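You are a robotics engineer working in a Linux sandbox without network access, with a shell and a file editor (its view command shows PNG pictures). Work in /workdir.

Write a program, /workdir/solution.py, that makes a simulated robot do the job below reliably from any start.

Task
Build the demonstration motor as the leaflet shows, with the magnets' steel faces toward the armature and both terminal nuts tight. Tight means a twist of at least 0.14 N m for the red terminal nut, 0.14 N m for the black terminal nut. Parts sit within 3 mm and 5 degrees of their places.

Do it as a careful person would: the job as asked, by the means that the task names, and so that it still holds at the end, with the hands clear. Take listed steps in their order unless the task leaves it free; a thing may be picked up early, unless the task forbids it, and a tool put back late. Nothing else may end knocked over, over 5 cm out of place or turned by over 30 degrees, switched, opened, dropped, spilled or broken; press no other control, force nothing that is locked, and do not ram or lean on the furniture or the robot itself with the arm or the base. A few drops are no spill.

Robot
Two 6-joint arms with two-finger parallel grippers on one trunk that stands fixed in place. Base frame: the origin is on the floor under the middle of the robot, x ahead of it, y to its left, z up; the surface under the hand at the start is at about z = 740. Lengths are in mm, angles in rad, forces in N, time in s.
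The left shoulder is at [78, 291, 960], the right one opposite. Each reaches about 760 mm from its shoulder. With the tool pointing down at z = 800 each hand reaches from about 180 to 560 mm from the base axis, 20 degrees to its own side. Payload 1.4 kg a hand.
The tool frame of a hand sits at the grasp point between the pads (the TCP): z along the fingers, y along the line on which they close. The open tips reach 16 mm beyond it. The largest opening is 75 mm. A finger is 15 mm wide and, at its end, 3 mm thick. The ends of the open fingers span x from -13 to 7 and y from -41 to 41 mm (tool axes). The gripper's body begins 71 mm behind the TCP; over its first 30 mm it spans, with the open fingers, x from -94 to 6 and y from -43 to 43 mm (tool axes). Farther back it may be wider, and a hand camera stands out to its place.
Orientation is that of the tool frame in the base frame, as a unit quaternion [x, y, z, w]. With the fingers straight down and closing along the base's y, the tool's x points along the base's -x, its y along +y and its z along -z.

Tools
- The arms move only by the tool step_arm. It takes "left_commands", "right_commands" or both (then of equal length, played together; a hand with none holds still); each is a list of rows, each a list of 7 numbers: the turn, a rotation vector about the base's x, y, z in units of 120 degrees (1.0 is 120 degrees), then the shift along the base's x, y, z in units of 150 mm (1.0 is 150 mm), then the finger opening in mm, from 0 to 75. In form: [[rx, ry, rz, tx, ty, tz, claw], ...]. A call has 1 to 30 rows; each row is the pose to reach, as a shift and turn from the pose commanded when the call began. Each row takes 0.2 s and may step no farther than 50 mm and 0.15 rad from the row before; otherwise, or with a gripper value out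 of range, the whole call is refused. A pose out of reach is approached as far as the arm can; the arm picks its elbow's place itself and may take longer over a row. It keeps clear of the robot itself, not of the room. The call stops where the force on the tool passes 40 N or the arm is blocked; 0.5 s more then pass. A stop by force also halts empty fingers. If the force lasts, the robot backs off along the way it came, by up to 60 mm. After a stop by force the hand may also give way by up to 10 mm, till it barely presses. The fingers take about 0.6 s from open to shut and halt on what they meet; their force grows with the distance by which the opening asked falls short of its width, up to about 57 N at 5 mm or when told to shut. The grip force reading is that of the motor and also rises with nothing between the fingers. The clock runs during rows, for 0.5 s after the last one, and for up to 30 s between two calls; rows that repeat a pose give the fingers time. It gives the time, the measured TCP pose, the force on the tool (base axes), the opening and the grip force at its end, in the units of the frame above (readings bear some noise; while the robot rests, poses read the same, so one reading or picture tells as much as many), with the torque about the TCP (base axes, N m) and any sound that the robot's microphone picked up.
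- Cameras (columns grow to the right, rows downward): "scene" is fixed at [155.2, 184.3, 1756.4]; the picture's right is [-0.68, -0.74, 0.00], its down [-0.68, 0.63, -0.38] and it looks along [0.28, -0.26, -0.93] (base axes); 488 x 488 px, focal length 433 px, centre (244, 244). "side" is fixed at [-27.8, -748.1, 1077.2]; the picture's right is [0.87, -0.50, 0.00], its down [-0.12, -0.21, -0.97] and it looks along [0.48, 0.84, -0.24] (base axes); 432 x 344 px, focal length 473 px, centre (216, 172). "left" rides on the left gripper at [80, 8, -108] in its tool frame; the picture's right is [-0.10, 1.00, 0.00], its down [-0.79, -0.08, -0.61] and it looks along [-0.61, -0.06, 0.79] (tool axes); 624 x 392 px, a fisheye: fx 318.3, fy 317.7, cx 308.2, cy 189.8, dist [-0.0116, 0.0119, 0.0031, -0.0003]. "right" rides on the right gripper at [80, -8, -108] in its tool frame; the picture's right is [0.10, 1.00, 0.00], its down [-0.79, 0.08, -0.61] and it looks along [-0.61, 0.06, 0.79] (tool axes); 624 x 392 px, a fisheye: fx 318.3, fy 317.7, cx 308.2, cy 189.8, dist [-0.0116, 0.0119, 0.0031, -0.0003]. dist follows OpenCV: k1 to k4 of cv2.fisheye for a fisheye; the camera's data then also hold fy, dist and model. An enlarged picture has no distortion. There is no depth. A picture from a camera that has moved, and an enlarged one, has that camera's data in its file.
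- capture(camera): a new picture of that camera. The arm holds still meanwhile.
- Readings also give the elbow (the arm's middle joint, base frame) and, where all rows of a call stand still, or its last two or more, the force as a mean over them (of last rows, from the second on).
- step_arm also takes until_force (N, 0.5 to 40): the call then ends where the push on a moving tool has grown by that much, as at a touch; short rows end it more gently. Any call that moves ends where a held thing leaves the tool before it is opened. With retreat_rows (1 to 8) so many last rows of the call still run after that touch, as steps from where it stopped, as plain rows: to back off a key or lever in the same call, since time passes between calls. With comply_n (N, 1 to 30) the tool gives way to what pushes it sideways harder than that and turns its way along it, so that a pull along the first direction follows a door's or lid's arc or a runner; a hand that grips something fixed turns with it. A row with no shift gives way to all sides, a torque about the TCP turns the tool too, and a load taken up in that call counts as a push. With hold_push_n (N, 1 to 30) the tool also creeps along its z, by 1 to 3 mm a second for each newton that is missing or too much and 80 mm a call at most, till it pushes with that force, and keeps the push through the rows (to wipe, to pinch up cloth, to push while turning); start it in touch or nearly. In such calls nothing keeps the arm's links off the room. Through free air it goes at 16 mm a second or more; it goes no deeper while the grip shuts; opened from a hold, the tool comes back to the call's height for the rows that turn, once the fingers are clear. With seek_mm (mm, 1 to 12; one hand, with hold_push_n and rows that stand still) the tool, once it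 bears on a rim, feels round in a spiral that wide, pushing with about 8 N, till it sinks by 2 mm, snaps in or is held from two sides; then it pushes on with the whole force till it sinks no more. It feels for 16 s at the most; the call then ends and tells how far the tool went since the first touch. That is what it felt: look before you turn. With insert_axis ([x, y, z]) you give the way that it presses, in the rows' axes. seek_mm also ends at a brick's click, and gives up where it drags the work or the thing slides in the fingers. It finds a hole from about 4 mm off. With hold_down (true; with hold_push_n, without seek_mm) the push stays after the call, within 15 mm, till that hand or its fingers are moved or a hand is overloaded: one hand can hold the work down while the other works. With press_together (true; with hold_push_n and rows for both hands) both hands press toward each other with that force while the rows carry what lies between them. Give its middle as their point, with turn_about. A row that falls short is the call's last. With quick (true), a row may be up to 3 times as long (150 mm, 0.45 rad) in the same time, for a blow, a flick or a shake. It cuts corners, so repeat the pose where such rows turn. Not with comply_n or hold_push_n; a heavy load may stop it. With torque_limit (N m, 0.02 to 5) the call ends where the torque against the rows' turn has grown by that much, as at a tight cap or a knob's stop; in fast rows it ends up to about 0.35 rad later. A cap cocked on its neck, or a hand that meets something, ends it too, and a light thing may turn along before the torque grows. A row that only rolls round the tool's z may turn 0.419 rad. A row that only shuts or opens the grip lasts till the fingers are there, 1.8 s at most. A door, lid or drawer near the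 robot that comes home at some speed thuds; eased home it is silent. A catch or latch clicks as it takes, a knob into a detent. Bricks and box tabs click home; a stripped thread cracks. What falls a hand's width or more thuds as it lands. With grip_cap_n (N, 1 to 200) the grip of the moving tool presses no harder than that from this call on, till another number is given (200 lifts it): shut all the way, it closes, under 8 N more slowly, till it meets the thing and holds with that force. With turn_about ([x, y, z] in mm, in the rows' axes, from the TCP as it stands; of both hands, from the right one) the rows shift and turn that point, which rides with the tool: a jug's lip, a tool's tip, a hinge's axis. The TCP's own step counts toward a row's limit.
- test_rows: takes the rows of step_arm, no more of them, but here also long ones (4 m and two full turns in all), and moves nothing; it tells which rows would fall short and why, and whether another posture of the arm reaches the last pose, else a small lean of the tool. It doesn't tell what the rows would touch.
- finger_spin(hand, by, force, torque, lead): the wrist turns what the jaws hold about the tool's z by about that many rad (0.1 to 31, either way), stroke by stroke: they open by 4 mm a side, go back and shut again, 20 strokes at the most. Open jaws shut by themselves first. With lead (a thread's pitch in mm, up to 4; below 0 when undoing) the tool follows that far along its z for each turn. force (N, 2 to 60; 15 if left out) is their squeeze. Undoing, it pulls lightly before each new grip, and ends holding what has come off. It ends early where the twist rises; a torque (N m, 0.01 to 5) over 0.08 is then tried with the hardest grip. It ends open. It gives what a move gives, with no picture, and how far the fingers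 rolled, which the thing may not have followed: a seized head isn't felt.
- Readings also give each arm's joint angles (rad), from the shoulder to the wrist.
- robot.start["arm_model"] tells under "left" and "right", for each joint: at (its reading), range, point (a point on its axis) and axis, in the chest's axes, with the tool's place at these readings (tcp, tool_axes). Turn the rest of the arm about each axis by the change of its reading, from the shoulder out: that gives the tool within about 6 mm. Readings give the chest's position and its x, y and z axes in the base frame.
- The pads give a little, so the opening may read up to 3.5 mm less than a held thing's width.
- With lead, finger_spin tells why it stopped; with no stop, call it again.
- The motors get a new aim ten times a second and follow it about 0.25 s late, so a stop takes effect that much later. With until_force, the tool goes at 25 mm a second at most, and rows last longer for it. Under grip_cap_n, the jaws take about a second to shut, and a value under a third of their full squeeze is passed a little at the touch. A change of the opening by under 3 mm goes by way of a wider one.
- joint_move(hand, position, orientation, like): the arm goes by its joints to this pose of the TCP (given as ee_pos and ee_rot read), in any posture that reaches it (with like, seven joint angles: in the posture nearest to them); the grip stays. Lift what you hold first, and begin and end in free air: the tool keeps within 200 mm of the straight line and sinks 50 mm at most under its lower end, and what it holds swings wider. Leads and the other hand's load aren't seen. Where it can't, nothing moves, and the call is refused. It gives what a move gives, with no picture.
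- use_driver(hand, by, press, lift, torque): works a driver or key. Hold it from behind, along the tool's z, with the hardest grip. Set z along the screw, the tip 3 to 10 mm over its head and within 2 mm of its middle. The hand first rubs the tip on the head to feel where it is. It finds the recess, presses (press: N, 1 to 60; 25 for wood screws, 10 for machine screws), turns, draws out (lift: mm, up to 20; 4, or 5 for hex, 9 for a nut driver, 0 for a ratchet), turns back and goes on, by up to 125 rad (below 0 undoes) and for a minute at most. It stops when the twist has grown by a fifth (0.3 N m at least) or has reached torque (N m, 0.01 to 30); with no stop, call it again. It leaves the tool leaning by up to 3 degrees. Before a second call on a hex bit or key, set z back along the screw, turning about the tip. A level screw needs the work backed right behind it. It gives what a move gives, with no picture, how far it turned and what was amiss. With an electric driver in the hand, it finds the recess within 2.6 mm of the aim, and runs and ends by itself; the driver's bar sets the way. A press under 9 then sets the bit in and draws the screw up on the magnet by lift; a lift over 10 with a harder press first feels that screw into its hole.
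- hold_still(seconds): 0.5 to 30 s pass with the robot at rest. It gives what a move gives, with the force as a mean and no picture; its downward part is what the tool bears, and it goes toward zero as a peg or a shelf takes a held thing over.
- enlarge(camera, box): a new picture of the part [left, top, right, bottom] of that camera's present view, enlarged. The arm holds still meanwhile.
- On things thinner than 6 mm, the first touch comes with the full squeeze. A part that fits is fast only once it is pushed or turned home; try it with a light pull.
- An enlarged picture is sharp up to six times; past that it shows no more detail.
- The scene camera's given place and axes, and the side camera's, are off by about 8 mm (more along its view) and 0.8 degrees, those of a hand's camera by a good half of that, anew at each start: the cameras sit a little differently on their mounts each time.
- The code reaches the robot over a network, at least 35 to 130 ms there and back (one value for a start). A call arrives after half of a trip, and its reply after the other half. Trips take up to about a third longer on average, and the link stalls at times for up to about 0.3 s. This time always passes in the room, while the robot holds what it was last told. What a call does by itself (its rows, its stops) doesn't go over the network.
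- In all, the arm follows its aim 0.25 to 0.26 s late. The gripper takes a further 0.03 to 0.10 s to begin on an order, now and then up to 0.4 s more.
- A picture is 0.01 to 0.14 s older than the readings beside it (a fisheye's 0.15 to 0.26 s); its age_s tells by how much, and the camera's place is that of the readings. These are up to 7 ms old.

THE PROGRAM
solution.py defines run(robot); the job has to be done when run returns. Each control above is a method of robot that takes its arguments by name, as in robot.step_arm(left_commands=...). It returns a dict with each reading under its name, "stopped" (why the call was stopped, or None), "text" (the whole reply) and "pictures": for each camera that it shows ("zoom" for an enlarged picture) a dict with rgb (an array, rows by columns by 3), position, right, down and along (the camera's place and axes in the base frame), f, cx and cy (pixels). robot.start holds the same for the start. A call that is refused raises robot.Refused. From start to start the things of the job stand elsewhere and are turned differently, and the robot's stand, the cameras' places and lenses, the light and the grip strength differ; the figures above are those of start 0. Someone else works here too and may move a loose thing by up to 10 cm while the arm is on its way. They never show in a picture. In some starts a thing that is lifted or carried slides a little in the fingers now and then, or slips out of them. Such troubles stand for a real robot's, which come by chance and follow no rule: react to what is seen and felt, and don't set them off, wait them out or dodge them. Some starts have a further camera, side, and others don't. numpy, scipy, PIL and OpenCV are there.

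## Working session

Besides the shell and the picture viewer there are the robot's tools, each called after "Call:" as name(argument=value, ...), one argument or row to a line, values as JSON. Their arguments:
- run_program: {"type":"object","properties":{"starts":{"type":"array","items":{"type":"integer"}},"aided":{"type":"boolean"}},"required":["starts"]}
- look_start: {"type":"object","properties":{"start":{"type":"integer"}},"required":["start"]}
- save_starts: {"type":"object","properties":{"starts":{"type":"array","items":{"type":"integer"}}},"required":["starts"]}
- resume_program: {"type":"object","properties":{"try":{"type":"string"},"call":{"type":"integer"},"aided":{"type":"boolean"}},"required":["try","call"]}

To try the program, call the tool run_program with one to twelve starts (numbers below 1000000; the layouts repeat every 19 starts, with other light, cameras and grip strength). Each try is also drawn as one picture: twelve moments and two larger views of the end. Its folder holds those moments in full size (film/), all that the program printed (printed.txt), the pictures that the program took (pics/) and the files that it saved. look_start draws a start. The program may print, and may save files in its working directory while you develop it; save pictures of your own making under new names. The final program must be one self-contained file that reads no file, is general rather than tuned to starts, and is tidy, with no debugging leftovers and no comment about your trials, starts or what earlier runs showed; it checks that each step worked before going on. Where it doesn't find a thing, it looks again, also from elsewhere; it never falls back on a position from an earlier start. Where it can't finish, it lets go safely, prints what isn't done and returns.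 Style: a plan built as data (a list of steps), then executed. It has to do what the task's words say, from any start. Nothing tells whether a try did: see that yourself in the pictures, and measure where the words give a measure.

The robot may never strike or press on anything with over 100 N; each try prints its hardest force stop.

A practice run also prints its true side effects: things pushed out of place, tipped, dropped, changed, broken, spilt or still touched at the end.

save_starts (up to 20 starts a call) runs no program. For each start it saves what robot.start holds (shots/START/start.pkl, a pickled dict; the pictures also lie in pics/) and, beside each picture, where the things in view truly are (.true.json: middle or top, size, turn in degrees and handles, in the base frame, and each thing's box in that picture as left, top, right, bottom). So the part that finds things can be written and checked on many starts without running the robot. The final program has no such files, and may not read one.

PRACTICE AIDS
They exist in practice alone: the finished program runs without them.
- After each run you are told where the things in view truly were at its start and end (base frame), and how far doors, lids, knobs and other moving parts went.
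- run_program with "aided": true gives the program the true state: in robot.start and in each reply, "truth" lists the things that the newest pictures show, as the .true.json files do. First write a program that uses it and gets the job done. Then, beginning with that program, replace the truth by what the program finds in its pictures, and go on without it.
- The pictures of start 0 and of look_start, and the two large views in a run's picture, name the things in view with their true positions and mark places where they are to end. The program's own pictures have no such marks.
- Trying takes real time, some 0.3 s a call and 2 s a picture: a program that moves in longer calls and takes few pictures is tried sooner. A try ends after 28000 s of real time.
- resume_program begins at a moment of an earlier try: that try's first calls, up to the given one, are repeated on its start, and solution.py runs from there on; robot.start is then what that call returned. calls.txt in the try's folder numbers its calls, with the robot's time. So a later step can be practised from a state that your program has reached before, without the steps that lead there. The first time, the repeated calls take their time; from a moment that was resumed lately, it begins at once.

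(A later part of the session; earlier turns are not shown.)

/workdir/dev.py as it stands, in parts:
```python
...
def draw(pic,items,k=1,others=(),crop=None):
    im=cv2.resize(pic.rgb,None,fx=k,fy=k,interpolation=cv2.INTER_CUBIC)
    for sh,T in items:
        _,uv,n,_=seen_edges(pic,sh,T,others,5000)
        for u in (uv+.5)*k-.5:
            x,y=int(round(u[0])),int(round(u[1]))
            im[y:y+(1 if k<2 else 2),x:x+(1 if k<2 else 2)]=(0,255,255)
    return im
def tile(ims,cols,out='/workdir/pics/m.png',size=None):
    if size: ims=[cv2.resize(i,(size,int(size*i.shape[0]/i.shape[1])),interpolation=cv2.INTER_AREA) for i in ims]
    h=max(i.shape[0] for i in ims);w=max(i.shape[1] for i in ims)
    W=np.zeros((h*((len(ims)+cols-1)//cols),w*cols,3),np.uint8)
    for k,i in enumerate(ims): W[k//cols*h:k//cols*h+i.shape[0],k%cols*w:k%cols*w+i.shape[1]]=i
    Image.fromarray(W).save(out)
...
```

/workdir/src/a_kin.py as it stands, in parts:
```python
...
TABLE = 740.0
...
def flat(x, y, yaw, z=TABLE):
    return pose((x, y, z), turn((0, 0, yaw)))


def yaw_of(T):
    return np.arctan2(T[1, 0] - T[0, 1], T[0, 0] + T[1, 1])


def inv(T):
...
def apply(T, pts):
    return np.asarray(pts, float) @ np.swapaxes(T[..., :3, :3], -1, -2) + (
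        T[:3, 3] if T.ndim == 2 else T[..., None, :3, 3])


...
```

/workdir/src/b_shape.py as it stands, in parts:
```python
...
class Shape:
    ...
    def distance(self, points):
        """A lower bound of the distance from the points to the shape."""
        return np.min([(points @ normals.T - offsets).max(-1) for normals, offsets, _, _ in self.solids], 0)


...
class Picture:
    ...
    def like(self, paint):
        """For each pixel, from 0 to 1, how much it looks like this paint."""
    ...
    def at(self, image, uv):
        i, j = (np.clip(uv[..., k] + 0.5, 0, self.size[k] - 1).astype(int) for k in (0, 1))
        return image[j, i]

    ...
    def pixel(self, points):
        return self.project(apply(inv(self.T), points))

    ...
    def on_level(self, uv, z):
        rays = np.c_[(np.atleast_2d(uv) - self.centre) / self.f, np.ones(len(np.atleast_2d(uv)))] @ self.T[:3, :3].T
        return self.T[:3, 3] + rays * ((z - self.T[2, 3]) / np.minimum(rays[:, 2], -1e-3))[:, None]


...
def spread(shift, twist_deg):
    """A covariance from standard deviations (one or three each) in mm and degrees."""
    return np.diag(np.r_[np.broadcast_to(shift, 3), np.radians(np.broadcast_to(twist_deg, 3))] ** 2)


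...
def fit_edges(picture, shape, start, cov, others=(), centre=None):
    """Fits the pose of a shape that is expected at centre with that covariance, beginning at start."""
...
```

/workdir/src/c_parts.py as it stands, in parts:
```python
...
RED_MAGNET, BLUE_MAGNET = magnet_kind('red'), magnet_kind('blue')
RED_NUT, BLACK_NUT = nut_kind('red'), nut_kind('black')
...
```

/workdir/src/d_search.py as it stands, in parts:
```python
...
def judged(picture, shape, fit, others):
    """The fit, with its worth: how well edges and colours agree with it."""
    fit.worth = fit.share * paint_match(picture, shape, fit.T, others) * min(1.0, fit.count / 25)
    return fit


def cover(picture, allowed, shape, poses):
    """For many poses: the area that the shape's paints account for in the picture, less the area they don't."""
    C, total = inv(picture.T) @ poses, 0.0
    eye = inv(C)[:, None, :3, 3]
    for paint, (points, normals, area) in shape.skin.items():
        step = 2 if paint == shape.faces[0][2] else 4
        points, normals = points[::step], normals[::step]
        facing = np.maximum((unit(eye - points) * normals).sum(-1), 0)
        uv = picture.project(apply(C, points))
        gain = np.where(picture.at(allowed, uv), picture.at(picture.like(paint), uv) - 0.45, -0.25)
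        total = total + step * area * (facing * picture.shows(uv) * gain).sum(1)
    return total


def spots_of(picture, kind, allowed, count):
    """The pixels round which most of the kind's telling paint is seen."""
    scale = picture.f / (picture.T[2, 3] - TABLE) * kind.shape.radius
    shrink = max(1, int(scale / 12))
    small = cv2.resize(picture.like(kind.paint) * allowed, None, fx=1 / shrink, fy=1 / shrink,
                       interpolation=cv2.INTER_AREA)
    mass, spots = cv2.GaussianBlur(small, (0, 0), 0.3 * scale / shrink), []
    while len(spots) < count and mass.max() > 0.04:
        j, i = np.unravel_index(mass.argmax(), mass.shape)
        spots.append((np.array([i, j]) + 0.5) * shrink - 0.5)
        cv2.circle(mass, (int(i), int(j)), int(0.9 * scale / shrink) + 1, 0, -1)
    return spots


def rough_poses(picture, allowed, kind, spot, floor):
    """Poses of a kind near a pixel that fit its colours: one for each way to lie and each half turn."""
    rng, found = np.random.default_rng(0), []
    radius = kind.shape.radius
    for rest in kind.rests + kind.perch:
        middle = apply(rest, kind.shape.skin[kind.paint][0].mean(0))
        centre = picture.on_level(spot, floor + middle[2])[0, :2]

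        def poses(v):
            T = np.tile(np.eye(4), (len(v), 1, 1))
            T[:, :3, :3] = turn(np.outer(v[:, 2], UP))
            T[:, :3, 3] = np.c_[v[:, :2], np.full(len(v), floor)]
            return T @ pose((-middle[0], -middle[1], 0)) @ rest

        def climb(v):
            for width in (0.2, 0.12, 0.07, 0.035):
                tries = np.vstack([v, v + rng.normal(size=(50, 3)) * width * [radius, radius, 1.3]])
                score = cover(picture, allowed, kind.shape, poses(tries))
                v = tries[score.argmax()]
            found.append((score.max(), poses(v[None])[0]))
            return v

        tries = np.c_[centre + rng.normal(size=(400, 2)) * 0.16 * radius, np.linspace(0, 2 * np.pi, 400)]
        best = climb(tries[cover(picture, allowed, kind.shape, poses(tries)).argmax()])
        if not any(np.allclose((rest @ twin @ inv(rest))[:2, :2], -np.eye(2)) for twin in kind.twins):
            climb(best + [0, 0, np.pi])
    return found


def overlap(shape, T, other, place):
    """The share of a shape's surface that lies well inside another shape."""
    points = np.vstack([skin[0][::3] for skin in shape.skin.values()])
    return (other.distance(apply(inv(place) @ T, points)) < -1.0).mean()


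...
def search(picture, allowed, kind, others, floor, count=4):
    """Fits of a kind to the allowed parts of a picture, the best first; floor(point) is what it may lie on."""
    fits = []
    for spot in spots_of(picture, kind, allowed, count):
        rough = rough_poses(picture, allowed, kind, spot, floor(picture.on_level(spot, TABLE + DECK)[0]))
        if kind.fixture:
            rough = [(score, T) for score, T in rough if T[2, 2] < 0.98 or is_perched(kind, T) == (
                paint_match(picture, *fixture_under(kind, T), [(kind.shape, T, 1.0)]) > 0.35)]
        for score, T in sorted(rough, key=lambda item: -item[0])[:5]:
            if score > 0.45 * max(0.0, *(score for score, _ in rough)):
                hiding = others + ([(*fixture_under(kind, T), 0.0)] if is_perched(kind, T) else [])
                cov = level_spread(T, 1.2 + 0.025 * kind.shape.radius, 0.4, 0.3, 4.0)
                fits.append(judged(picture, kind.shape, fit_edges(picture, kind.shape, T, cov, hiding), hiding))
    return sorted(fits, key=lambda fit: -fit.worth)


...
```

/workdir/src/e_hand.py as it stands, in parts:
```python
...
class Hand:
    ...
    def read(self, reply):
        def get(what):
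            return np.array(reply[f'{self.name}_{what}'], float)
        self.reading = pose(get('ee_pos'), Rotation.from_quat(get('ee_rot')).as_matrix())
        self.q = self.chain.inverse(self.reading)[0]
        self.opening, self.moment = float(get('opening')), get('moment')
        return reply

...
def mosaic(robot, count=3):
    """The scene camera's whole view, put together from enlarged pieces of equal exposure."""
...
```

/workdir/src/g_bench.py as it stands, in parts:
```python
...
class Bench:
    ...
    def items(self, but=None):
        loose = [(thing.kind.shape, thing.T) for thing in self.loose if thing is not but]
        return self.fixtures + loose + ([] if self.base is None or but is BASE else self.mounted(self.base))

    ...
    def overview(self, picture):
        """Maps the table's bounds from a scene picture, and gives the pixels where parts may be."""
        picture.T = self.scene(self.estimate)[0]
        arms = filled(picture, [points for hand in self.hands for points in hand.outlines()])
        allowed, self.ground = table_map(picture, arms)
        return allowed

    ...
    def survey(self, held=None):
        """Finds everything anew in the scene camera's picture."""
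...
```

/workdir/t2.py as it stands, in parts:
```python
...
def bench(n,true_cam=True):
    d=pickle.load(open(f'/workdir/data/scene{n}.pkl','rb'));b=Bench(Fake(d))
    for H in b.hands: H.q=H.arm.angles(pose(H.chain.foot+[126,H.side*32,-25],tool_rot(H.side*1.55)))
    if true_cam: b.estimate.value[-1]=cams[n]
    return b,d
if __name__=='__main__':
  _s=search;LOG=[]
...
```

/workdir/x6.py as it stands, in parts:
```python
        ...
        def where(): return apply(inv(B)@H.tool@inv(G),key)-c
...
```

```bash
cd /workdir && cat xhead.py x6.py x7.py x8.py
```

```text
import pickle, time
from PIL import Image
np.set_printoptions(precision=2,suppress=True,linewidth=170)
DEG=np.array([1,1,1,57.3,57.3,57.3])
SH=dict(base=BASE.shape)
class X:
    def __init__(s,robot):
        s.robot=robot;s.est=Estimate();s.h={h:Hand(robot,h,s.est) for h in HANDS};s.n=0;s.on=[];s.quiet=False;s.log=[]
        s.truth=robot.start.get('truth')
    def get(s,name,k=0,z=740):
        t=sorted([t for t in s.truth if t['name']==name],key=lambda t:t['centre'][1])[k];return flat(*t['centre'][:2],np.radians(t['yaw']),z)
    def park(s,h):
        H=s.h[h];H.travel(pose((186,H.side*332,935),tool_rot(H.side*1.55)),s.relief())
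    def save(s,pic,items,others=(),tag=''):
        if s.quiet: return
        im=pic.rgb.copy()
        for sh,T in items:
            for u in seen_edges(pic,sh,T,others,700)[1]: im[int(round(u[1])),int(round(u[0]))]=(0,255,255)
        cv2.putText(im,f'{s.n} {tag}',(5,20),0,.7,(255,255,0),2)
        Image.fromarray(im).save(f'v{s.n:03d}.jpg',quality=90);s.n+=1
    def newbase(s,T,cov): s.base=s.est.standing(T,cov)
    def B(s): return s.base(s.est)[0]
    def seebase(s,h,pts=None,extra=(),tag='base',pic=None,learn=True):
        H=s.h[h];eye=H.arm.eye(H.q)
        pic=pic or H.look(apply(s.B(),SH['base'].corners) if pts is None else pts)
        Z,cov=s.est.expect(eye,s.base);oth=H.body()+list(extra)+[(sh,s.B()@T,1.5) for sh,T in s.on]
        rng=np.random.default_rng(0);best=None;T0=pic.T@Z;cov=cov*2+spread((2,2,.3),(.1,.1,1))
        for k in range(10):
            f=fit_edges(pic,SH['base'],T0@nudge(np.linalg.cholesky(cov)@rng.normal(size=6)*(k>0)),cov,oth,T0)
            f=fit_edges(pic,SH['base'],f.T,spread(3,1.5),oth)
            if best is None or f.share>best.share: best=f
            if best.share>.6: break
        d=gap(T0,best.T)
        if not s.quiet: print(' base',h,round(best.share,2),best.count,d*DEG)
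        if learn and best.share>.5:
            if d@np.linalg.solve(s.est.expect(eye,s.base)[1]+best.cov,d)>25:
                print('  base moved');s.newbase(s.B(),spread((10,10,.05),(.02,.02,5)))
            s.est.learn(eye,s.base,inv(pic.T)@best.T,best.info)
        s.save(pic,[(SH['base'],best.T)],oth,tag)
        return best,pic
    def calib(s,h):
        H=s.h[h];P=s.B()[:3,3];head=np.arctan2(P[1]-H.chain.foot[1],P[0]-H.chain.foot[0])
        for yaw,lean,roll in ((0,.25,0),(-1.3,.1,.3),(1.3,.1,-.3),(0.3,-.15,0)):
            rot=tool_rot(head+yaw,lean,roll);look=rot@unit([-.45,0,1.]);
            for back in range(0,200,10):
                T=pose(P-look*265-rot@[80,0,-108]-back*np.array([np.cos(head),np.sin(head),0]),rot)
                if H.arm.room(T)[1]>.08: break
            H.travel(T,s.relief(),75);s.seebase(h)
    def see(s,h,sh,T,others=(),tag='',cov=None):
        H=s.h[h];pic=H.look(apply(T,sh.corners),20);oth=H.body()+list(others)
        f=fit_edges(pic,sh,T,spread((3,3,1.5),(.3,.3,2)) if cov is None else cov,oth)
        print(' see',tag,round(f.share,2),f.count,gap(T,f.T)*DEG);s.save(pic,[(sh,f.T)],oth,tag)
        return f.T
    def setup(s):
        s.newbase(s.get('motor base'),spread((1,1,.05),(.02,.02,1)))
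        s.P=dict(post0=(POST,s.get('bearing post',0,744)),post1=(POST,s.get('bearing post',1,744)),arm=(ARMATURE,s.get('armature',0,774)),red=(RED_MAGNET,s.get('red field magnet')),blue=(BLUE_MAGNET,s.get('blue field magnet')),
          h0=(HOLDER,s.get('brush holder',0)),h1=(HOLDER,s.get('brush holder',1)),rnut=(RED_NUT,s.get('red terminal nut')),bnut=(BLACK_NUT,s.get('black terminal nut')))
        c=(s.P['post0'][1][:3,3]+s.P['post1'][1][:3,3])/2
        s.fix=[(RACK,flat(*c[:2],-np.pi/2)),(CRADLE,lifted(s.P['arm'][1],-34))]
    def relief(s,but=None):
        return Relief(s.fix+[(BASE.shape,s.B())]+[(sh,s.B()@T) for sh,T in s.on]+[(k.shape,T) for n,(k,T) in s.P.items() if n!=but])
    def choose(s,name,goal):
        kind,T=s.P[name];hs=[s.h[h] for h in HANDS];rel=s.relief(name)
        b=grip_costs(hs,kind,s.B()@goal,rel,PLAY_TO_LEAVE)
        if 'nut' in name:
            b[:,1:]=NEVER;b=ndimage.maximum_filter1d(b,7,axis=2,mode='wrap')
        m=next_move(hs,kind,T,s.B()@goal,b,rel)
        print('choose',name,m.hand.name,'final' if m.final else m.target[:3,3],'cost',m.cost.round(2),'z',m.grip[:3,2],m.grip[:3,3],'w',m.width)
        return m
    def fetch(s,name):
        while True:
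            kind,T=s.P[name];sh=kind.shape;m=s.choose(name,GOAL[name]);h=m.hand.name;H=m.hand
            if h!=s.last: s.park(s.last);s.last=h
            G=s.pick(h,sh,T,m.grip,m.width+PLAY_TO_TAKE,[(a,b,0) for a,b in s.fix],name);del s.P[name]
            if m.final: return h,G,inv(s.B())@m.target,m.width
            H.travel(lifted(m.target@G,30),s.relief(),load=apply(inv(G),sh.p[::5]));H.descend(m.target@G,(10,-1));s.say('down',h);print('  err',gap(m.target,H.tool@inv(G))*DEG)
            H.grip(m.width+PLAY_TO_TAKE);H.slide(lifted(H.tool,HOVER));s.P[name]=(kind,s.see(h,sh,m.target,tag='relay'))
    def say(s,tag,h,r=None,text=False):
        H=s.h[h];print(tag,H.tool[:3,3],'op',H.opening,'F',H.force,'M',H.moment,'' if r is None else r['stopped'] or '')
        if text: print('   ',[l for l in r['text'].split('\n') if not l.startswith(('left_','right_','chest','time','truth','left joints','right joints'))])
    def pick(s,h,sh,T,G,op,others=(),tag='',up=35):
        H=s.h[h];H.travel(lifted(T@G,HOVER),s.relief(),op)
        T=s.see(h,sh,T,others,tag);H.descend(T@G,(20,0));s.say('at',h);print('  err',gap(T@G,H.tool)*DEG)
        r=H.grip(0);s.say('shut',h,r);G=inv(T)@H.tool
        r=H.slide(lifted(H.tool,up));s.say('up',h,r)
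        return s.inhand(h,sh,G,tag)
    def inhand(s,h,sh,G,tag='',pic=None):
        H=s.h[h];Gi=inv(G);
        cov=carried(spread((1.2,.7,.8),(.5,.5,.5)),Gi)
        T=s.seen=H.tool@Gi
        pic=pic or H.look(apply(T,sh.corners),15);oth=[(a,b@inv(H.tool)@H.tool,c) for a,b,c in H.body()]
        f=fit_edges(pic,sh,T,cov,oth);G2=inv(f.T)@H.tool
        if not s.quiet: print(' held',tag,round(f.share,2),f.count,gap(G,G2)*DEG);s.save(pic,[(sh,f.T)],oth,'held '+tag)
        return G2
    def hover(s,h,sh,G,goal,up,tag=''):
        H=s.h[h];H.travel(lifted(s.B()@goal@G,HOVER),s.relief(),load=apply(inv(G),sh.p[::5]));H.slide(lifted(s.B()@goal@G,up))
        P=H.tool@inv(G);pic=H.look(np.vstack([apply(P,sh.corners),apply(s.B()@goal,[[x,y,10] for x in(-55,55) for y in(-55,55)])]),5)
        tool=H.tool
        G=s.inhand(h,sh,G,tag,pic)
        f,_=s.seebase(h,extra=[(sh,H.tool@inv(G),2)],pic=pic,tag='hover '+tag)
        B=H.tool@inv(tool)@f.T
        print('  part vs goal',gap(B@goal,H.tool@inv(G))*DEG)
        return G,B
def grasp(p,yaw,lean=0,roll=0): return pose(p,tool_rot(yaw,lean,roll))

GOAL=dict(post0=flat(64,0,0,DECK-12),post1=flat(-64,0,0,DECK-12),arm=flat(0,0,0,DECK+33.8),blue=flat(-22,32,np.pi,DECK-8),red=flat(-22,-32,0,DECK-8),h0=flat(34,-31.85,0,DECK-3),h1=flat(34,31.85,np.pi,DECK-3),rnut=flat(34,-46,0,DECK+10),bnut=flat(34,46,0,DECK+10))
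def down(H):
    return [float(v) for v in unit(H.motor(lifted(H.tool,-5))[:3,3]-H.motor(H.tool)[:3,3])]

def relook(x,h,sh,G,goal):
    H=x.h[h];P=H.tool@inv(G);pic=H.look(np.vstack([apply(P,sh.corners),apply(x.B()@goal,[[a,b,10] for a in(-55,55) for b in(-55,55)])]),5)
    G=x.inhand(h,sh,G,'',pic);f,_=x.seebase(h,extra=[(sh,H.tool@inv(G),2)],pic=pic,learn=False)
    return G,f.T
def run(robot):
    x=X(robot);x.setup();rng=np.random.default_rng(1);out=[]
    for h,o in (('right','left'),('left','right')):
        x.park(o);x.calib(h)
    x.last='left'
    for name,up in (('post1',12),('red',8),('h1',22.5),('bnut',9.5)):
        sh=x.P[name][0].shape;h,G,goal,w=x.fetch(name);H=x.h[h]
        G,B=x.hover(h,sh,G,goal,up+10,name);G0=G
        key=np.array([0,-14.1,0]) if name=='h1' else np.zeros(3)
        c=apply(goal,key)+[0,0,up]
        trim=np.zeros(3)
        def at(dx,dy,dz,tilt=(0,0,0)): return pose(trim)@B@pose((dx,dy,dz))@pose(c,turn(tilt))@pose(-c)@lifted(goal,up)@G
        def where(): return apply(inv(B)@H.tool@inv(G),key)-c
        def go(pts): return H.play([H.motor(at(*p)) for p in pts],free=False)
        def attempt(v,k):
            nonlocal G,B,trim
            tilt=np.zeros(3);off=np.zeros(2);z0=4.
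            if v=='tilt':
                s=np.array([1,np.sign(c[1]+1e-3)]);tilt=np.radians([-7*s[1],5*s[0],0]);off=-s*(1.5 if up<13 and name!='bnut' else .8);z0=6.
            H.slide(at(*off,16,tilt));H.slide(at(*off,z0,tilt),step=1.5)
            x.quiet=True;G,B=relook(x,h,sh,G0,goal);x.quiet=False
            a=where();trim=trim-B[:3,:3]@((a-[*off,z0])*[.8,.8,.8])
            if v=='plain': go([(0,0,z) for z in np.linspace(3.3,-6,20)])
            if v=='dither':
                go([(0,0,z) for z in np.linspace(3.3,-1,7)]+[(3*s*np.cos(s*17),3*s*np.sin(s*17),-1-5*s) for s in np.arange(1,22)/21]+[(0,0,-6)]*2)
            if v=='tilt':
                go([(*off,z,tilt) for z in np.linspace(5,-2,8)]+[(*(off+s*5.5*t),-2-2*t,tilt) for t in np.arange(1,9)/8]+[(*(off+s*5.5),-4-2*t,tilt*(1-t)) for t in np.arange(1,9)/8]+[(*(off+s*5.5)*(1-t),-6,tilt*0) for t in np.arange(1,7)/6])
            b=where();ok=b[2]<-2.2
            print(name,v.ljust(6),'IN ' if ok else '-- ',(a-[*off,z0]).round(1),b.round(1),'G',(gap(G0,G)*DEG).round(1),H.opening)
            if H.opening<3: raise RuntimeError('lost')
            return ok
        for v in ('plain','dither','tilt'):
            for k in range(6): attempt(v,k)
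        for k in range(20):
            if attempt('dither',k): break
        go([(0,0,z) for z in np.linspace(-6,-up,12)])
        for dz in (0,-5,-10): go([(0,0,dz-up)]*4);print(' push',dz,where()+[0,0,up],H.force)
        go([(0,0,-up+4)]*3)
        r=H.grip(w+PLAY_TO_LEAVE);x.say('open',h,r)
        r=H.slide(lifted(H.tool,HOVER))
        x.on.append((sh,goal))
    x.park(x.last)
def run(robot):
    x=X(robot);rel=Relief([])
    for h in HANDS:
        H=x.h[h];r=130
        H.travel(pose((H.chain.foot[0]+r*.97,H.chain.foot[1]+H.side*r*.25,935),tool_rot(H.side*1.55)),rel)
    ps=[]
    for j in range(3):
        for i in range(3):
            r=robot.enlarge(camera='scene',box=[i*162,j*162,i*162+164,j*162+164]);p=r['pictures']['zoom'];ps.append(p)
    r=robot.capture(camera='scene')
    pickle.dump(dict(tiles=ps,full=r['pictures']['scene'],truth=r['truth'],start={k:v for k,v in robot.start.items()}),open('scene.pkl','wb'))
def run(robot):
    x=X(robot);x.setup()
    x.park('right');x.calib('left');H=x.h['left']
    B=x.B();rel=x.relief()
    goal=flat(B[0,3]-90,B[1,3]+60,yaw_of(B)+.7)
    c=reach_cost(H,B@BASE.tools[:,0])+reach_cost(H,goal@BASE.tools[:,0]);print(c)
    G=BASE.tools[c.argmin(),0]
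    H.travel(lifted(B@G,HOVER),rel,59);x.seebase('left');B=x.B()
    H.descend(B@G,(20,10,0));x.say('at','left');print(gap(B@G,H.tool)*DEG);x.seebase('left',learn=False)
    r=H.grip(0);x.say('shut','left',r)
    path=[H.motor(flat(*(B[:2,3]+s*(goal[:2,3]-B[:2,3])),yaw_of(B)+.7*s,741)@G) for s in np.linspace(0,1,20)]
    r=H.play(H.paced(path,10)+path[-1:]*2);x.say('moved','left',r);print(gap(goal@G,H.tool)*DEG)
    x.newbase(goal,spread((6,6,.05),(.02,.02,4)))
    H.grip(59);H.slide(lifted(H.tool,HOVER));x.seebase('left');print(gap(goal,x.B())*DEG)
    x.park('left')
```

```bash
cd /workdir && cat > t3.py <<'EOF'
exec(open('/workdir/t2.py').read().split("if __name__")[0])
ims=[]
for n in map(int,sys.argv[2:]):
    b,d=bench(n);p=mosaic(b.robot);al=b.overview(p)
    for t in d['truth']:
        if any(w in t['name'] for w in sys.argv[1].split(',')):
            u=p.pixel(np.array(t['centre'],float)).astype(int);r=60
            im=np.pad(p.rgb.clip(0,255).astype(np.uint8)*(0.6+0.4*al[...,None]),((r,r),(r,r),(0,0))).astype(np.uint8)[u[1]:u[1]+2*r,u[0]:u[0]+2*r]
            im=cv2.resize(im,(200,200),interpolation=cv2.INTER_CUBIC);cv2.putText(im,f'{n}',(3,15),0,.5,(255,255,0));ims.append(im)
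tile(ims,6)
EOF
python3 t3.py "red field,blue field,black term" 20 21 23 27 29 31 34 35
```

```text
(no output)
```

View /workdir/pics/m.png

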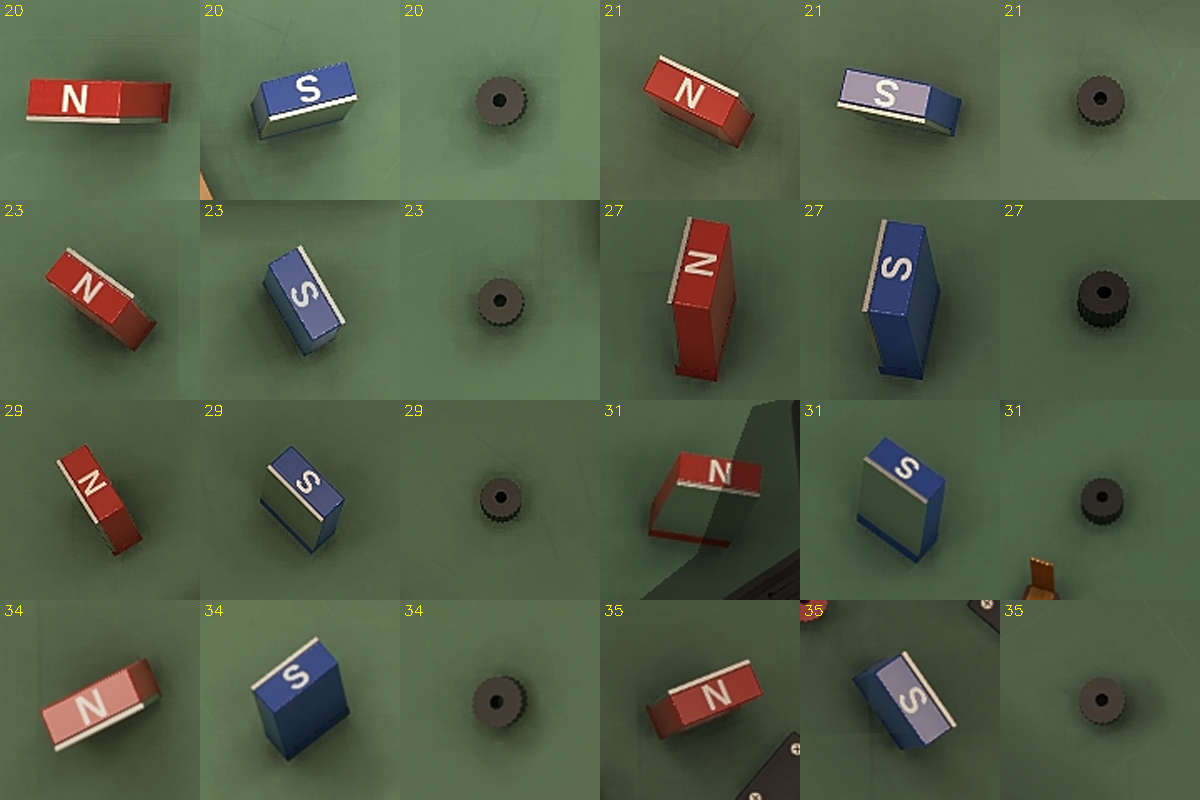

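```bash
cd /workdir && python3 - <<'EOF'
import re
p='src/d_search.py';s=open(p).read()
s=s.replace("""        gain = np.where(picture.at(allowed, uv), picture.at(picture.like(paint), uv) - 0.45, -0.25)
""","""        telling = picture.at(picture.like(paint), uv) * (1 - 0.65 * picture.at(picture.like('table'), uv))
        gain = np.where(picture.at(allowed, uv), telling - 0.4, -0.15)
""")
s=s.replace("""    small = cv2.resize(picture.like(kind.paint) * allowed, None, fx=1 / shrink, fy=1 / shrink,
                       interpolation=cv2.INTER_AREA)
    mass, spots = cv2.GaussianBlur(small, (0, 0), 0.3 * scale / shrink), []
    while""","""    small = cv2.resize(picture.like(kind.paint) * (1 - picture.like('table')) * allowed, None,
                       fx=1 / shrink, fy=1 / shrink, interpolation=cv2.INTER_AREA)
    near, far = (cv2.GaussianBlur(small, (0, 0), width * scale / shrink) for width in (0.3, 1.5))
    mass, spots = near - 1.5 * far, []
    while""").replace("mass.max() > 0.04","mass.max() > 0.025")
s=s.replace('"""The pixels round which most of the kind\'s telling paint is seen."""','"""The pixels at the middle of patches of the kind\'s telling paint, about as large as it."""')
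s=s.replace("""        for score, T in sorted(rough, key=lambda item: -item[0])[:5]:
            if score > 0.45 * max(0.0, *(score for score, _ in rough)):
""","""        top = max((score for score, _ in rough), default=0.0)
        for rank, (score, T) in enumerate(sorted(rough, key=lambda item: -item[0])):
            if top > 0 and (T[2, 2] > 0.98 or (rank < 4 and score > 0.45 * top)):
""")
open(p,'w').write(s)
EOF
python3 t2.py $(seq 20 38)
```

```text
20 basee 90/8 | platee /87 | armate 69/13 | postt 80,80/33 | red mt 85/62 | blue t 78/36 | brushr 86,70/43 | red nt 86/52 | blackt 85/51 9 4 7
21 basee 91/37 | platee /83 | armate 71/25 | postt 91,91/28 | red mt 79/52 | blue t 65/41 | brushr 87,78/39 | red nt 82/46 | blackt 90/50 9 4 7
22 basee 87/11 | platee /79 | armate 75/22 | postt 92,90/44 | red mt 83/45 | blue t 78/39 | brushr 81,80/33 | red nt 46/60!! | blackt 89/51 9 4 7
23 basee 87/36 | platee /86 | armate 60/19 | postt 79,77/33 | red mt 71/48 | blue t 85/56 | brushr 85,81/46 | red nt 81/51 | blackt 87/53 9 4 8
24 basee 83/36 | platee /89 | armate 57/14 | postt 79,78/27 | red mt 75/38 | blue t 76/35 | brushr 81,75/35 | red nt 88/46 | blackt 86/46 9 4 7
25 basee 77/34 | platee /81 | armate 69/23 | postt 85,74/43 | red mt 70/22 | blue t 73/28 | brushr 85,83/39 | red nt 82/49 | blackt 89/49 9 4 7
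26 basee 86/38 | platee /83 | armate 62/20 | postt 73,69/40 | red mt 78/46 | blue t 80/40 | brushr 87,85/40 | red nt 80/50 | blackt 91/55 9 4 8
27 basee 85/38 | platee /84 | armate 73/14 | postt 88,67/39 | red mt 75/50 | blue t 74/33 | brushr 85,80/60 | red nt 81/44 | blackt 94/61 9 4 7
28 basee 84/37 | platee /78 | armate 63/17 | postt 67,65/34 | red mt 75/41 | blue t 81/55 | brushr 72,72/42 | red nt 83/53 | blackt 91/59 9 4 7
29 basee 83/34 | platee /85 | armate 60/15 | postt 75,75/40 | red mt 81/57 | blue t 79/31 | brushr 87,85/60 | red nt 81/51 | blackt 87/50 9 4 8
30 basee 86/37 | platee /83 | armate 69/14 | postt 85,74/41 | red mt 73/39 | blue t 72/68 | brushr 82,79/34 | red nt 83/48 | blackt 92/64 9 4 8
31 basee 86/38 | platee /83 | armate 69/14 | postt 76,68/39 | red mt /36!! | blue t 81/38 | brushr 88/38!! | red nt 84/44 | blackt 91/55 7 4 8
32 basee 83/37 | platee /82 | armate 70/16 | postt 80,80/41 | red mt /39!! | blue t 74/37 | brushr 87,82/36 | red nt 85/48 | blackt 90/50 8 4 8
33 basee 81/37 | platee /87 | armate 59/16 | postt 79,76/27 | red mt 78/34 | blue t 79/34 | brushr 80,72/44 | red nt 87/43 | blackt 86/43 9 4 8
34 basee 81/35 | platee /89 | armate 59/14 | postt 77,71/30 | red mt 88/60 | blue t 86/32 | brushr 86,74/33 | red nt 81/49 | blackt 84/48 9 4 7
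35 basee 72/30 | platee /84 | armate 57/17 | postt 75,75/29 | red mt 83/50 | blue t 80/37 | brushr 81,79/34 | red nt 83/49 | blackt 78/48 9 4 8
36 basee 84/21 | platee /81 | armate 59/19 | postt 77,74/31 | red mt 78/31 | blue t 85/27 | brushr 81,78/33 | red nt 83/45 | blackt 87/48 9 4 7
37 basee 83/33 | platee /86 | armate 66/12 | postt 76,74/26 | red mt 89/51 | blue t 89/49 | brushr 74,70/58 | red nt 83/45 | blackt 80/49 9 4 7
38 basee 86/37 | platee /82 | armate 66/13 | postt 81,75/29 | red mt 84/53 | blue t 66/37 | brushr 83,71/34 | red nt 85/46 | blackt 84/46 9 4 7
```

```bash
cd /workdir && cat > t4.py <<'EOF'
exec(open('/workdir/t2.py').read().split("if __name__")[0])
ims=[]
for n in map(int,sys.argv[1:]):
    b,d=bench(n);p=mosaic(b.robot);al=b.overview(p);b,d=bench(n);b.survey()
    p.rgb=(p.rgb.clip(0,255)*(0.6+0.4*al[...,None])).astype(np.uint8)
    ims.append(draw(p,b.items()))
tile(ims,2,size=620)
EOF
python3 t4.py 22 31 32 30
```

```text
(no output)
```

View /workdir/pics/m.png

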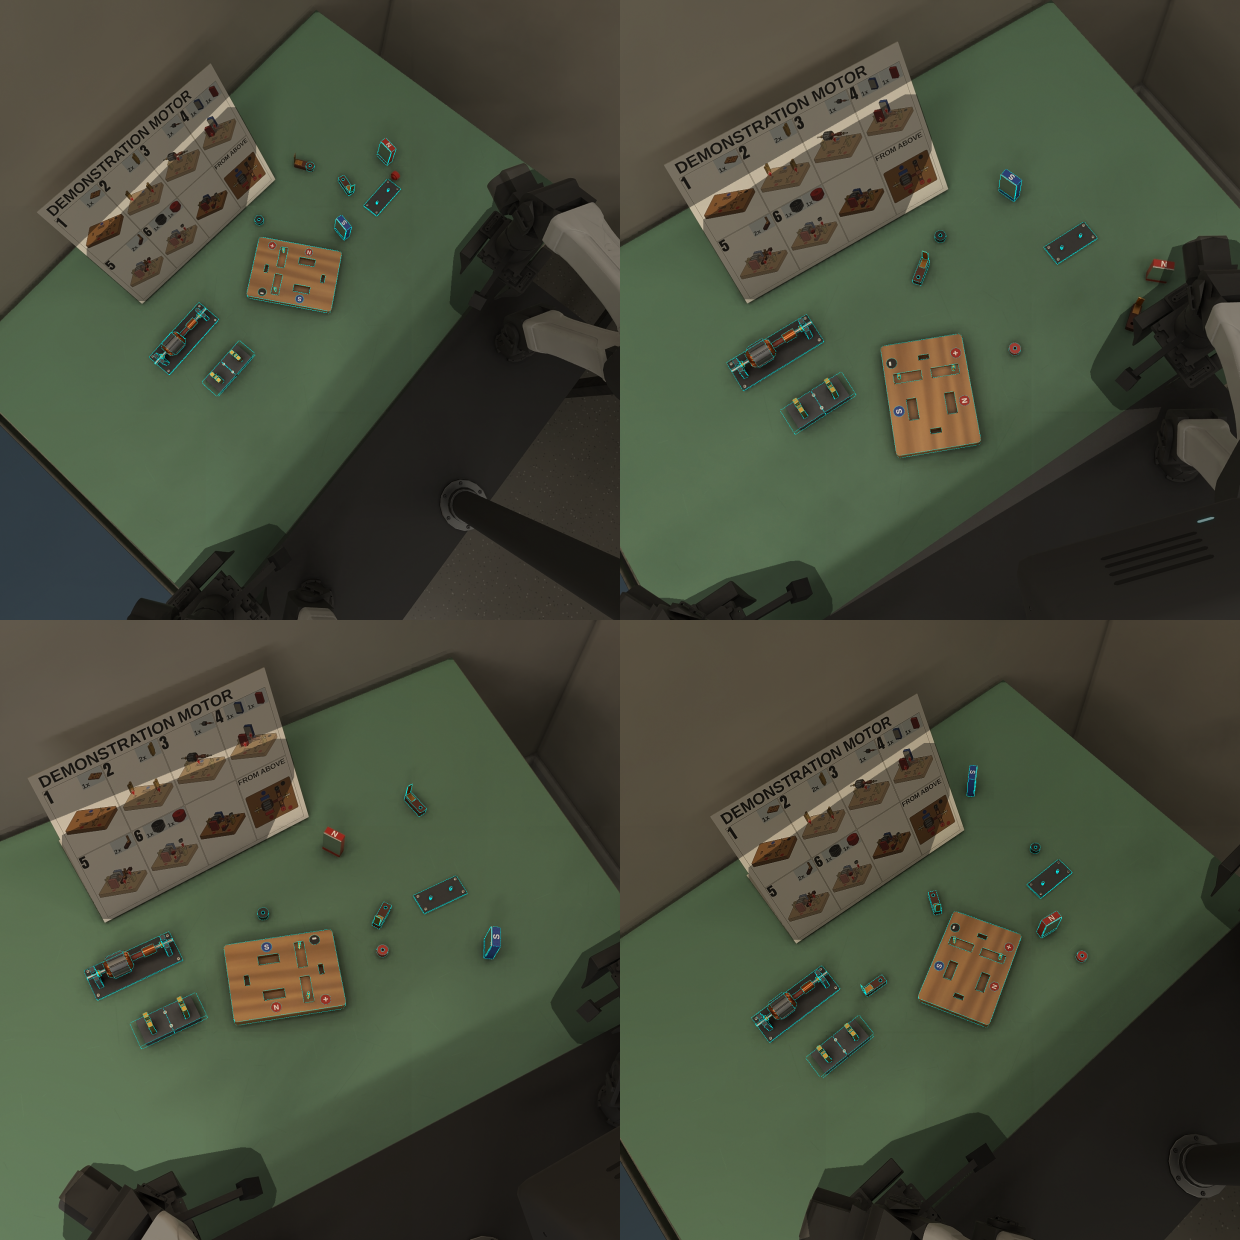

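```bash
cd /workdir && python3 - <<'EOF'
p='src/d_search.py';s=open(p).read()
s=s.replace("""        centre = picture.on_level(spot, floor + middle[2])[0, :2]
""","""        centre = picture.on_level(spot, floor + middle[2] + rng.uniform(-0.3, 0.8, 500) * min(middle[2], 30))[:, :2]
""").replace("rng.normal(size=(400, 2)) * 0.16 * radius, np.linspace(0, 2 * np.pi, 400)]","rng.normal(size=(500, 2)) * 0.14 * radius, np.linspace(0, 2 * np.pi, 500)]")
open(p,'w').write(s)
EOF
python3 t2.py $(seq 20 38) | cut -c1-170; cat > t5.py <<'EOF'
exec(open('/workdir/t2.py').read().split("if __name__")[0])
b,d=bench(22);p=mosaic(b.robot);al=b.overview(p);b,d=bench(22);b.survey()
print([t for t in d['truth'] if 'red term' in t['name']])
for t in b.loose:
    if t.kind is RED_NUT: print(t.T);c=p.pixel(t.T[:3,3]).astype(int)
p.rgb=p.rgb.clip(0,255).astype(np.uint8)
im=draw(p,b.items(),2);c=2*c
tile([im[c[1]-150:c[1]+150,c[0]-150:c[0]+150]],1)
EOF
python3 t5.py
```

```text
20 basee 90/37 | platee /87 | armate 70/19 | postt 80,80/28 | red mt 85/62 | blue t 79/48 | brushr 86,70/54 | red nt 88/51 | blackt 85/51 9 4 8
21 basee 91/37 | platee /83 | armate 71/23 | postt 91,87/38 | red mt 79/52 | blue t 62/40 | brushr 87,78/40 | red nt 82/45 | blackt 91/53 9 4 8
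22 basee 87/39 | platee /79 | armate 75/26 | postt 92,90/44 | red mt 83/45 | blue t 79/39 | brushr 80,80/34 | red nt 61/61!! | blackt 89/52 9 4 8
23 basee 87/8 | platee /86 | armate 67/15 | postt 79,76/32 | red mt 71/49 | blue t 86/38 | brushr 85,81/56 | red nt 81/51 | blackt 86/53 9 4 8
24 basee 83/36 | platee /89 | armate 56/22 | postt 72,72/26 | red mt 75/38 | blue t 76/35 | brushr 81,75/31 | red nt 88/45 | blackt 86/47 9 4 8
25 basee 77/34 | platee /80 | armate 69/18 | postt 87,76/40 | red mt 70/40 | blue t 74/29 | brushr 85,83/40 | red nt 82/48 | blackt 89/50 9 4 8
26 basee 86/38 | platee /83 | armate 60/27 | postt 72,69/39 | red mt 78/46 | blue t 80/38 | brushr 87,85/35 | red nt 82/51 | blackt 91/55 9 4 8
27 basee 85/38 | platee /84 | armate 71/17 | postt 88,68/37 | red mt 75/50 | blue t 74/33 | brushr 85,80/60 | red nt 82/52 | blackt 93/62 9 4 8
28 basee 84/37 | platee /77 | armate 64/23 | postt 67,65/30 | red mt 75/41 | blue t 74/54 | brushr 72,72/48 | red nt 81/46 | blackt 91/59 9 4 8
29 basee 83/34 | platee /85 | armate 64/16 | postt 76,75/39 | red mt 81/57 | blue t 79/39 | brushr 87,85/60 | red nt 83/52 | blackt 86/49 9 4 8
30 basee 86/37 | platee /83 | armate 68/23 | postt 85,74/46 | red mt 73/40 | blue t 72/64 | brushr 82,79/37 | red nt 83/47 | blackt 92/64 9 4 8
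31 basee 86/38 | platee /82 | armate 69/21 | postt 76,70/39 | red mt /39!! | blue t 81/38 | brushr 88/41!! | red nt 85/45 | blackt 92/53 7 4 8
32 basee 83/36 | platee /83 | armate 70/24 | postt 80,78/41 | red mt /33!! | blue t 74/37 | brushr 88,81/40 | red nt 85/49 | blackt 90/50 8 4 8
33 basee 81/37 | platee /87 | armate 58/24 | postt 78,75/24 | red mt 78/41 | blue t 78/30 | brushr 80,70/44 | red nt 88/43 | blackt 86/44 9 4 9
34 basee 81/35 | platee /89 | armate 60/20 | postt 77,72/33 | red mt 89/60 | blue t 86/34 | brushr 86,74/33 | red nt 79/49 | blackt 84/48 9 4 8
35 basee 72/30 | platee /84 | armate 59/17 | postt 76,74/27 | red mt 83/47 | blue t 80/38 | brushr 81,79/34 | red nt 83/49 | blackt 78/47 9 4 8
36 basee 84/37 | platee /80 | armate 58/17 | postt 78,75/34 | red mt 78/33 | blue t 85/23 | brushr 81,78/34 | red nt 82/47 | blackt 87/46 9 4 7
37 basee 83/33 | platee /86 | armate 63/19 | postt 76,74/28 | red mt 89/51 | blue t 89/49 | brushr 75,70/58 | red nt 82/44 | blackt 80/48 9 4 7
38 basee 86/37 | platee /82 | armate 66/25 | postt 79,74/41 | red mt 84/55 | blue t 66/35 | brushr 83,71/34 | red nt 86/47 | blackt 86/46 9 4 8
[{'name': 'red terminal nut', 'centre': [480.0, -488.0, 750.0], 'size': [20.0, 20.0, 14.0], 'yaw': -4.0, 'tilt': 90, 'foot_top_z': [737.0, 762.0]}]
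[[  -0.63    0.77   -0.    647.09]
 [  -0.77   -0.63   -0.   -375.74]
 [  -0.     -0.      1.    739.98]
 [   0.      0.      0.      1.  ]]
```

View /workdir/pics/m.png

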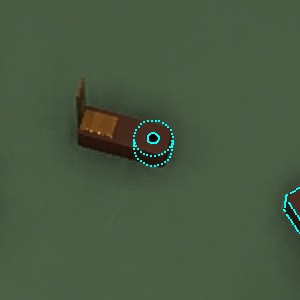

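```bash
cd /workdir && python3 - <<'EOF'
p='src/d_search.py';s=open(p).read()
s=s.replace('''    """The share of a shape's surface that lies well inside another shape."""
    points = np.vstack([skin[0][::3] for skin in shape.skin.values()])
    return (other.distance(apply(inv(place) @ T, points)) < -1.0).mean()''','''    """The share of a shape that lies inside another shape."""
    points, normals, _ = max(shape.skin.values(), key=lambda skin: skin[2] * len(skin[0]))
    return (other.distance(apply(inv(place) @ T, points - 2 * normals)) < 0).mean()''')
open(p,'w').write(s)
EOF
cat > t5.py <<'EOF'
exec(open('/workdir/t2.py').read().split("if __name__")[0])
b,d=bench(32);p=mosaic(b.robot);al=b.overview(p)
t=[t for t in d['truth'] if 'red field' in t['name']][0];print(t)
c=p.pixel(np.array(t['centre'],float)).astype(int);print(c,spots_of(p,RED_MAGNET,al,4))
T=flat(*t['centre'][:2],np.radians(t['yaw']))
print(cover(p,al,RED_MAGNET.shape,T[None]),judged(p,RED_MAGNET.shape,fit_edges(p,RED_MAGNET.shape,T,spread(1,1)),[]).worth)
for sp in spots_of(p,RED_MAGNET,al,4):
  if np.linalg.norm(sp-c)<60:
    for s,P in rough_poses(p,al,RED_MAGNET,sp,TABLE): print(round(s),P[:3,3],P[2,2].round(1),np.degrees(yaw_of(P)).round())
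cr=lambda im:cv2.resize(im[c[1]-60:c[1]+60,c[0]-60:c[0]+60],None,fx=2.5,fy=2.5)
tile([cr(p.rgb.clip(0,255).astype(np.uint8))]+[cr((p.like(k)*255).astype(np.uint8)[...,None].repeat(3,2)) for k in('red','steel','table')],4)
EOF
python3 t5.py
```

```text
{'name': 'red field magnet', 'centre': [687.0, -149.0, 770.0], 'size': [36.0, 16.0, 60.0], 'yaw': 33.0, 'tilt': 0, 'foot_top_z': [740.0, 800.0]}
[781 520] [array([681.5, 457.5]), array([977.5, 437.5]), array([145.5, 477.5]), array([273.5, 421.5])]
[422.07] 0.8408955647319901
```

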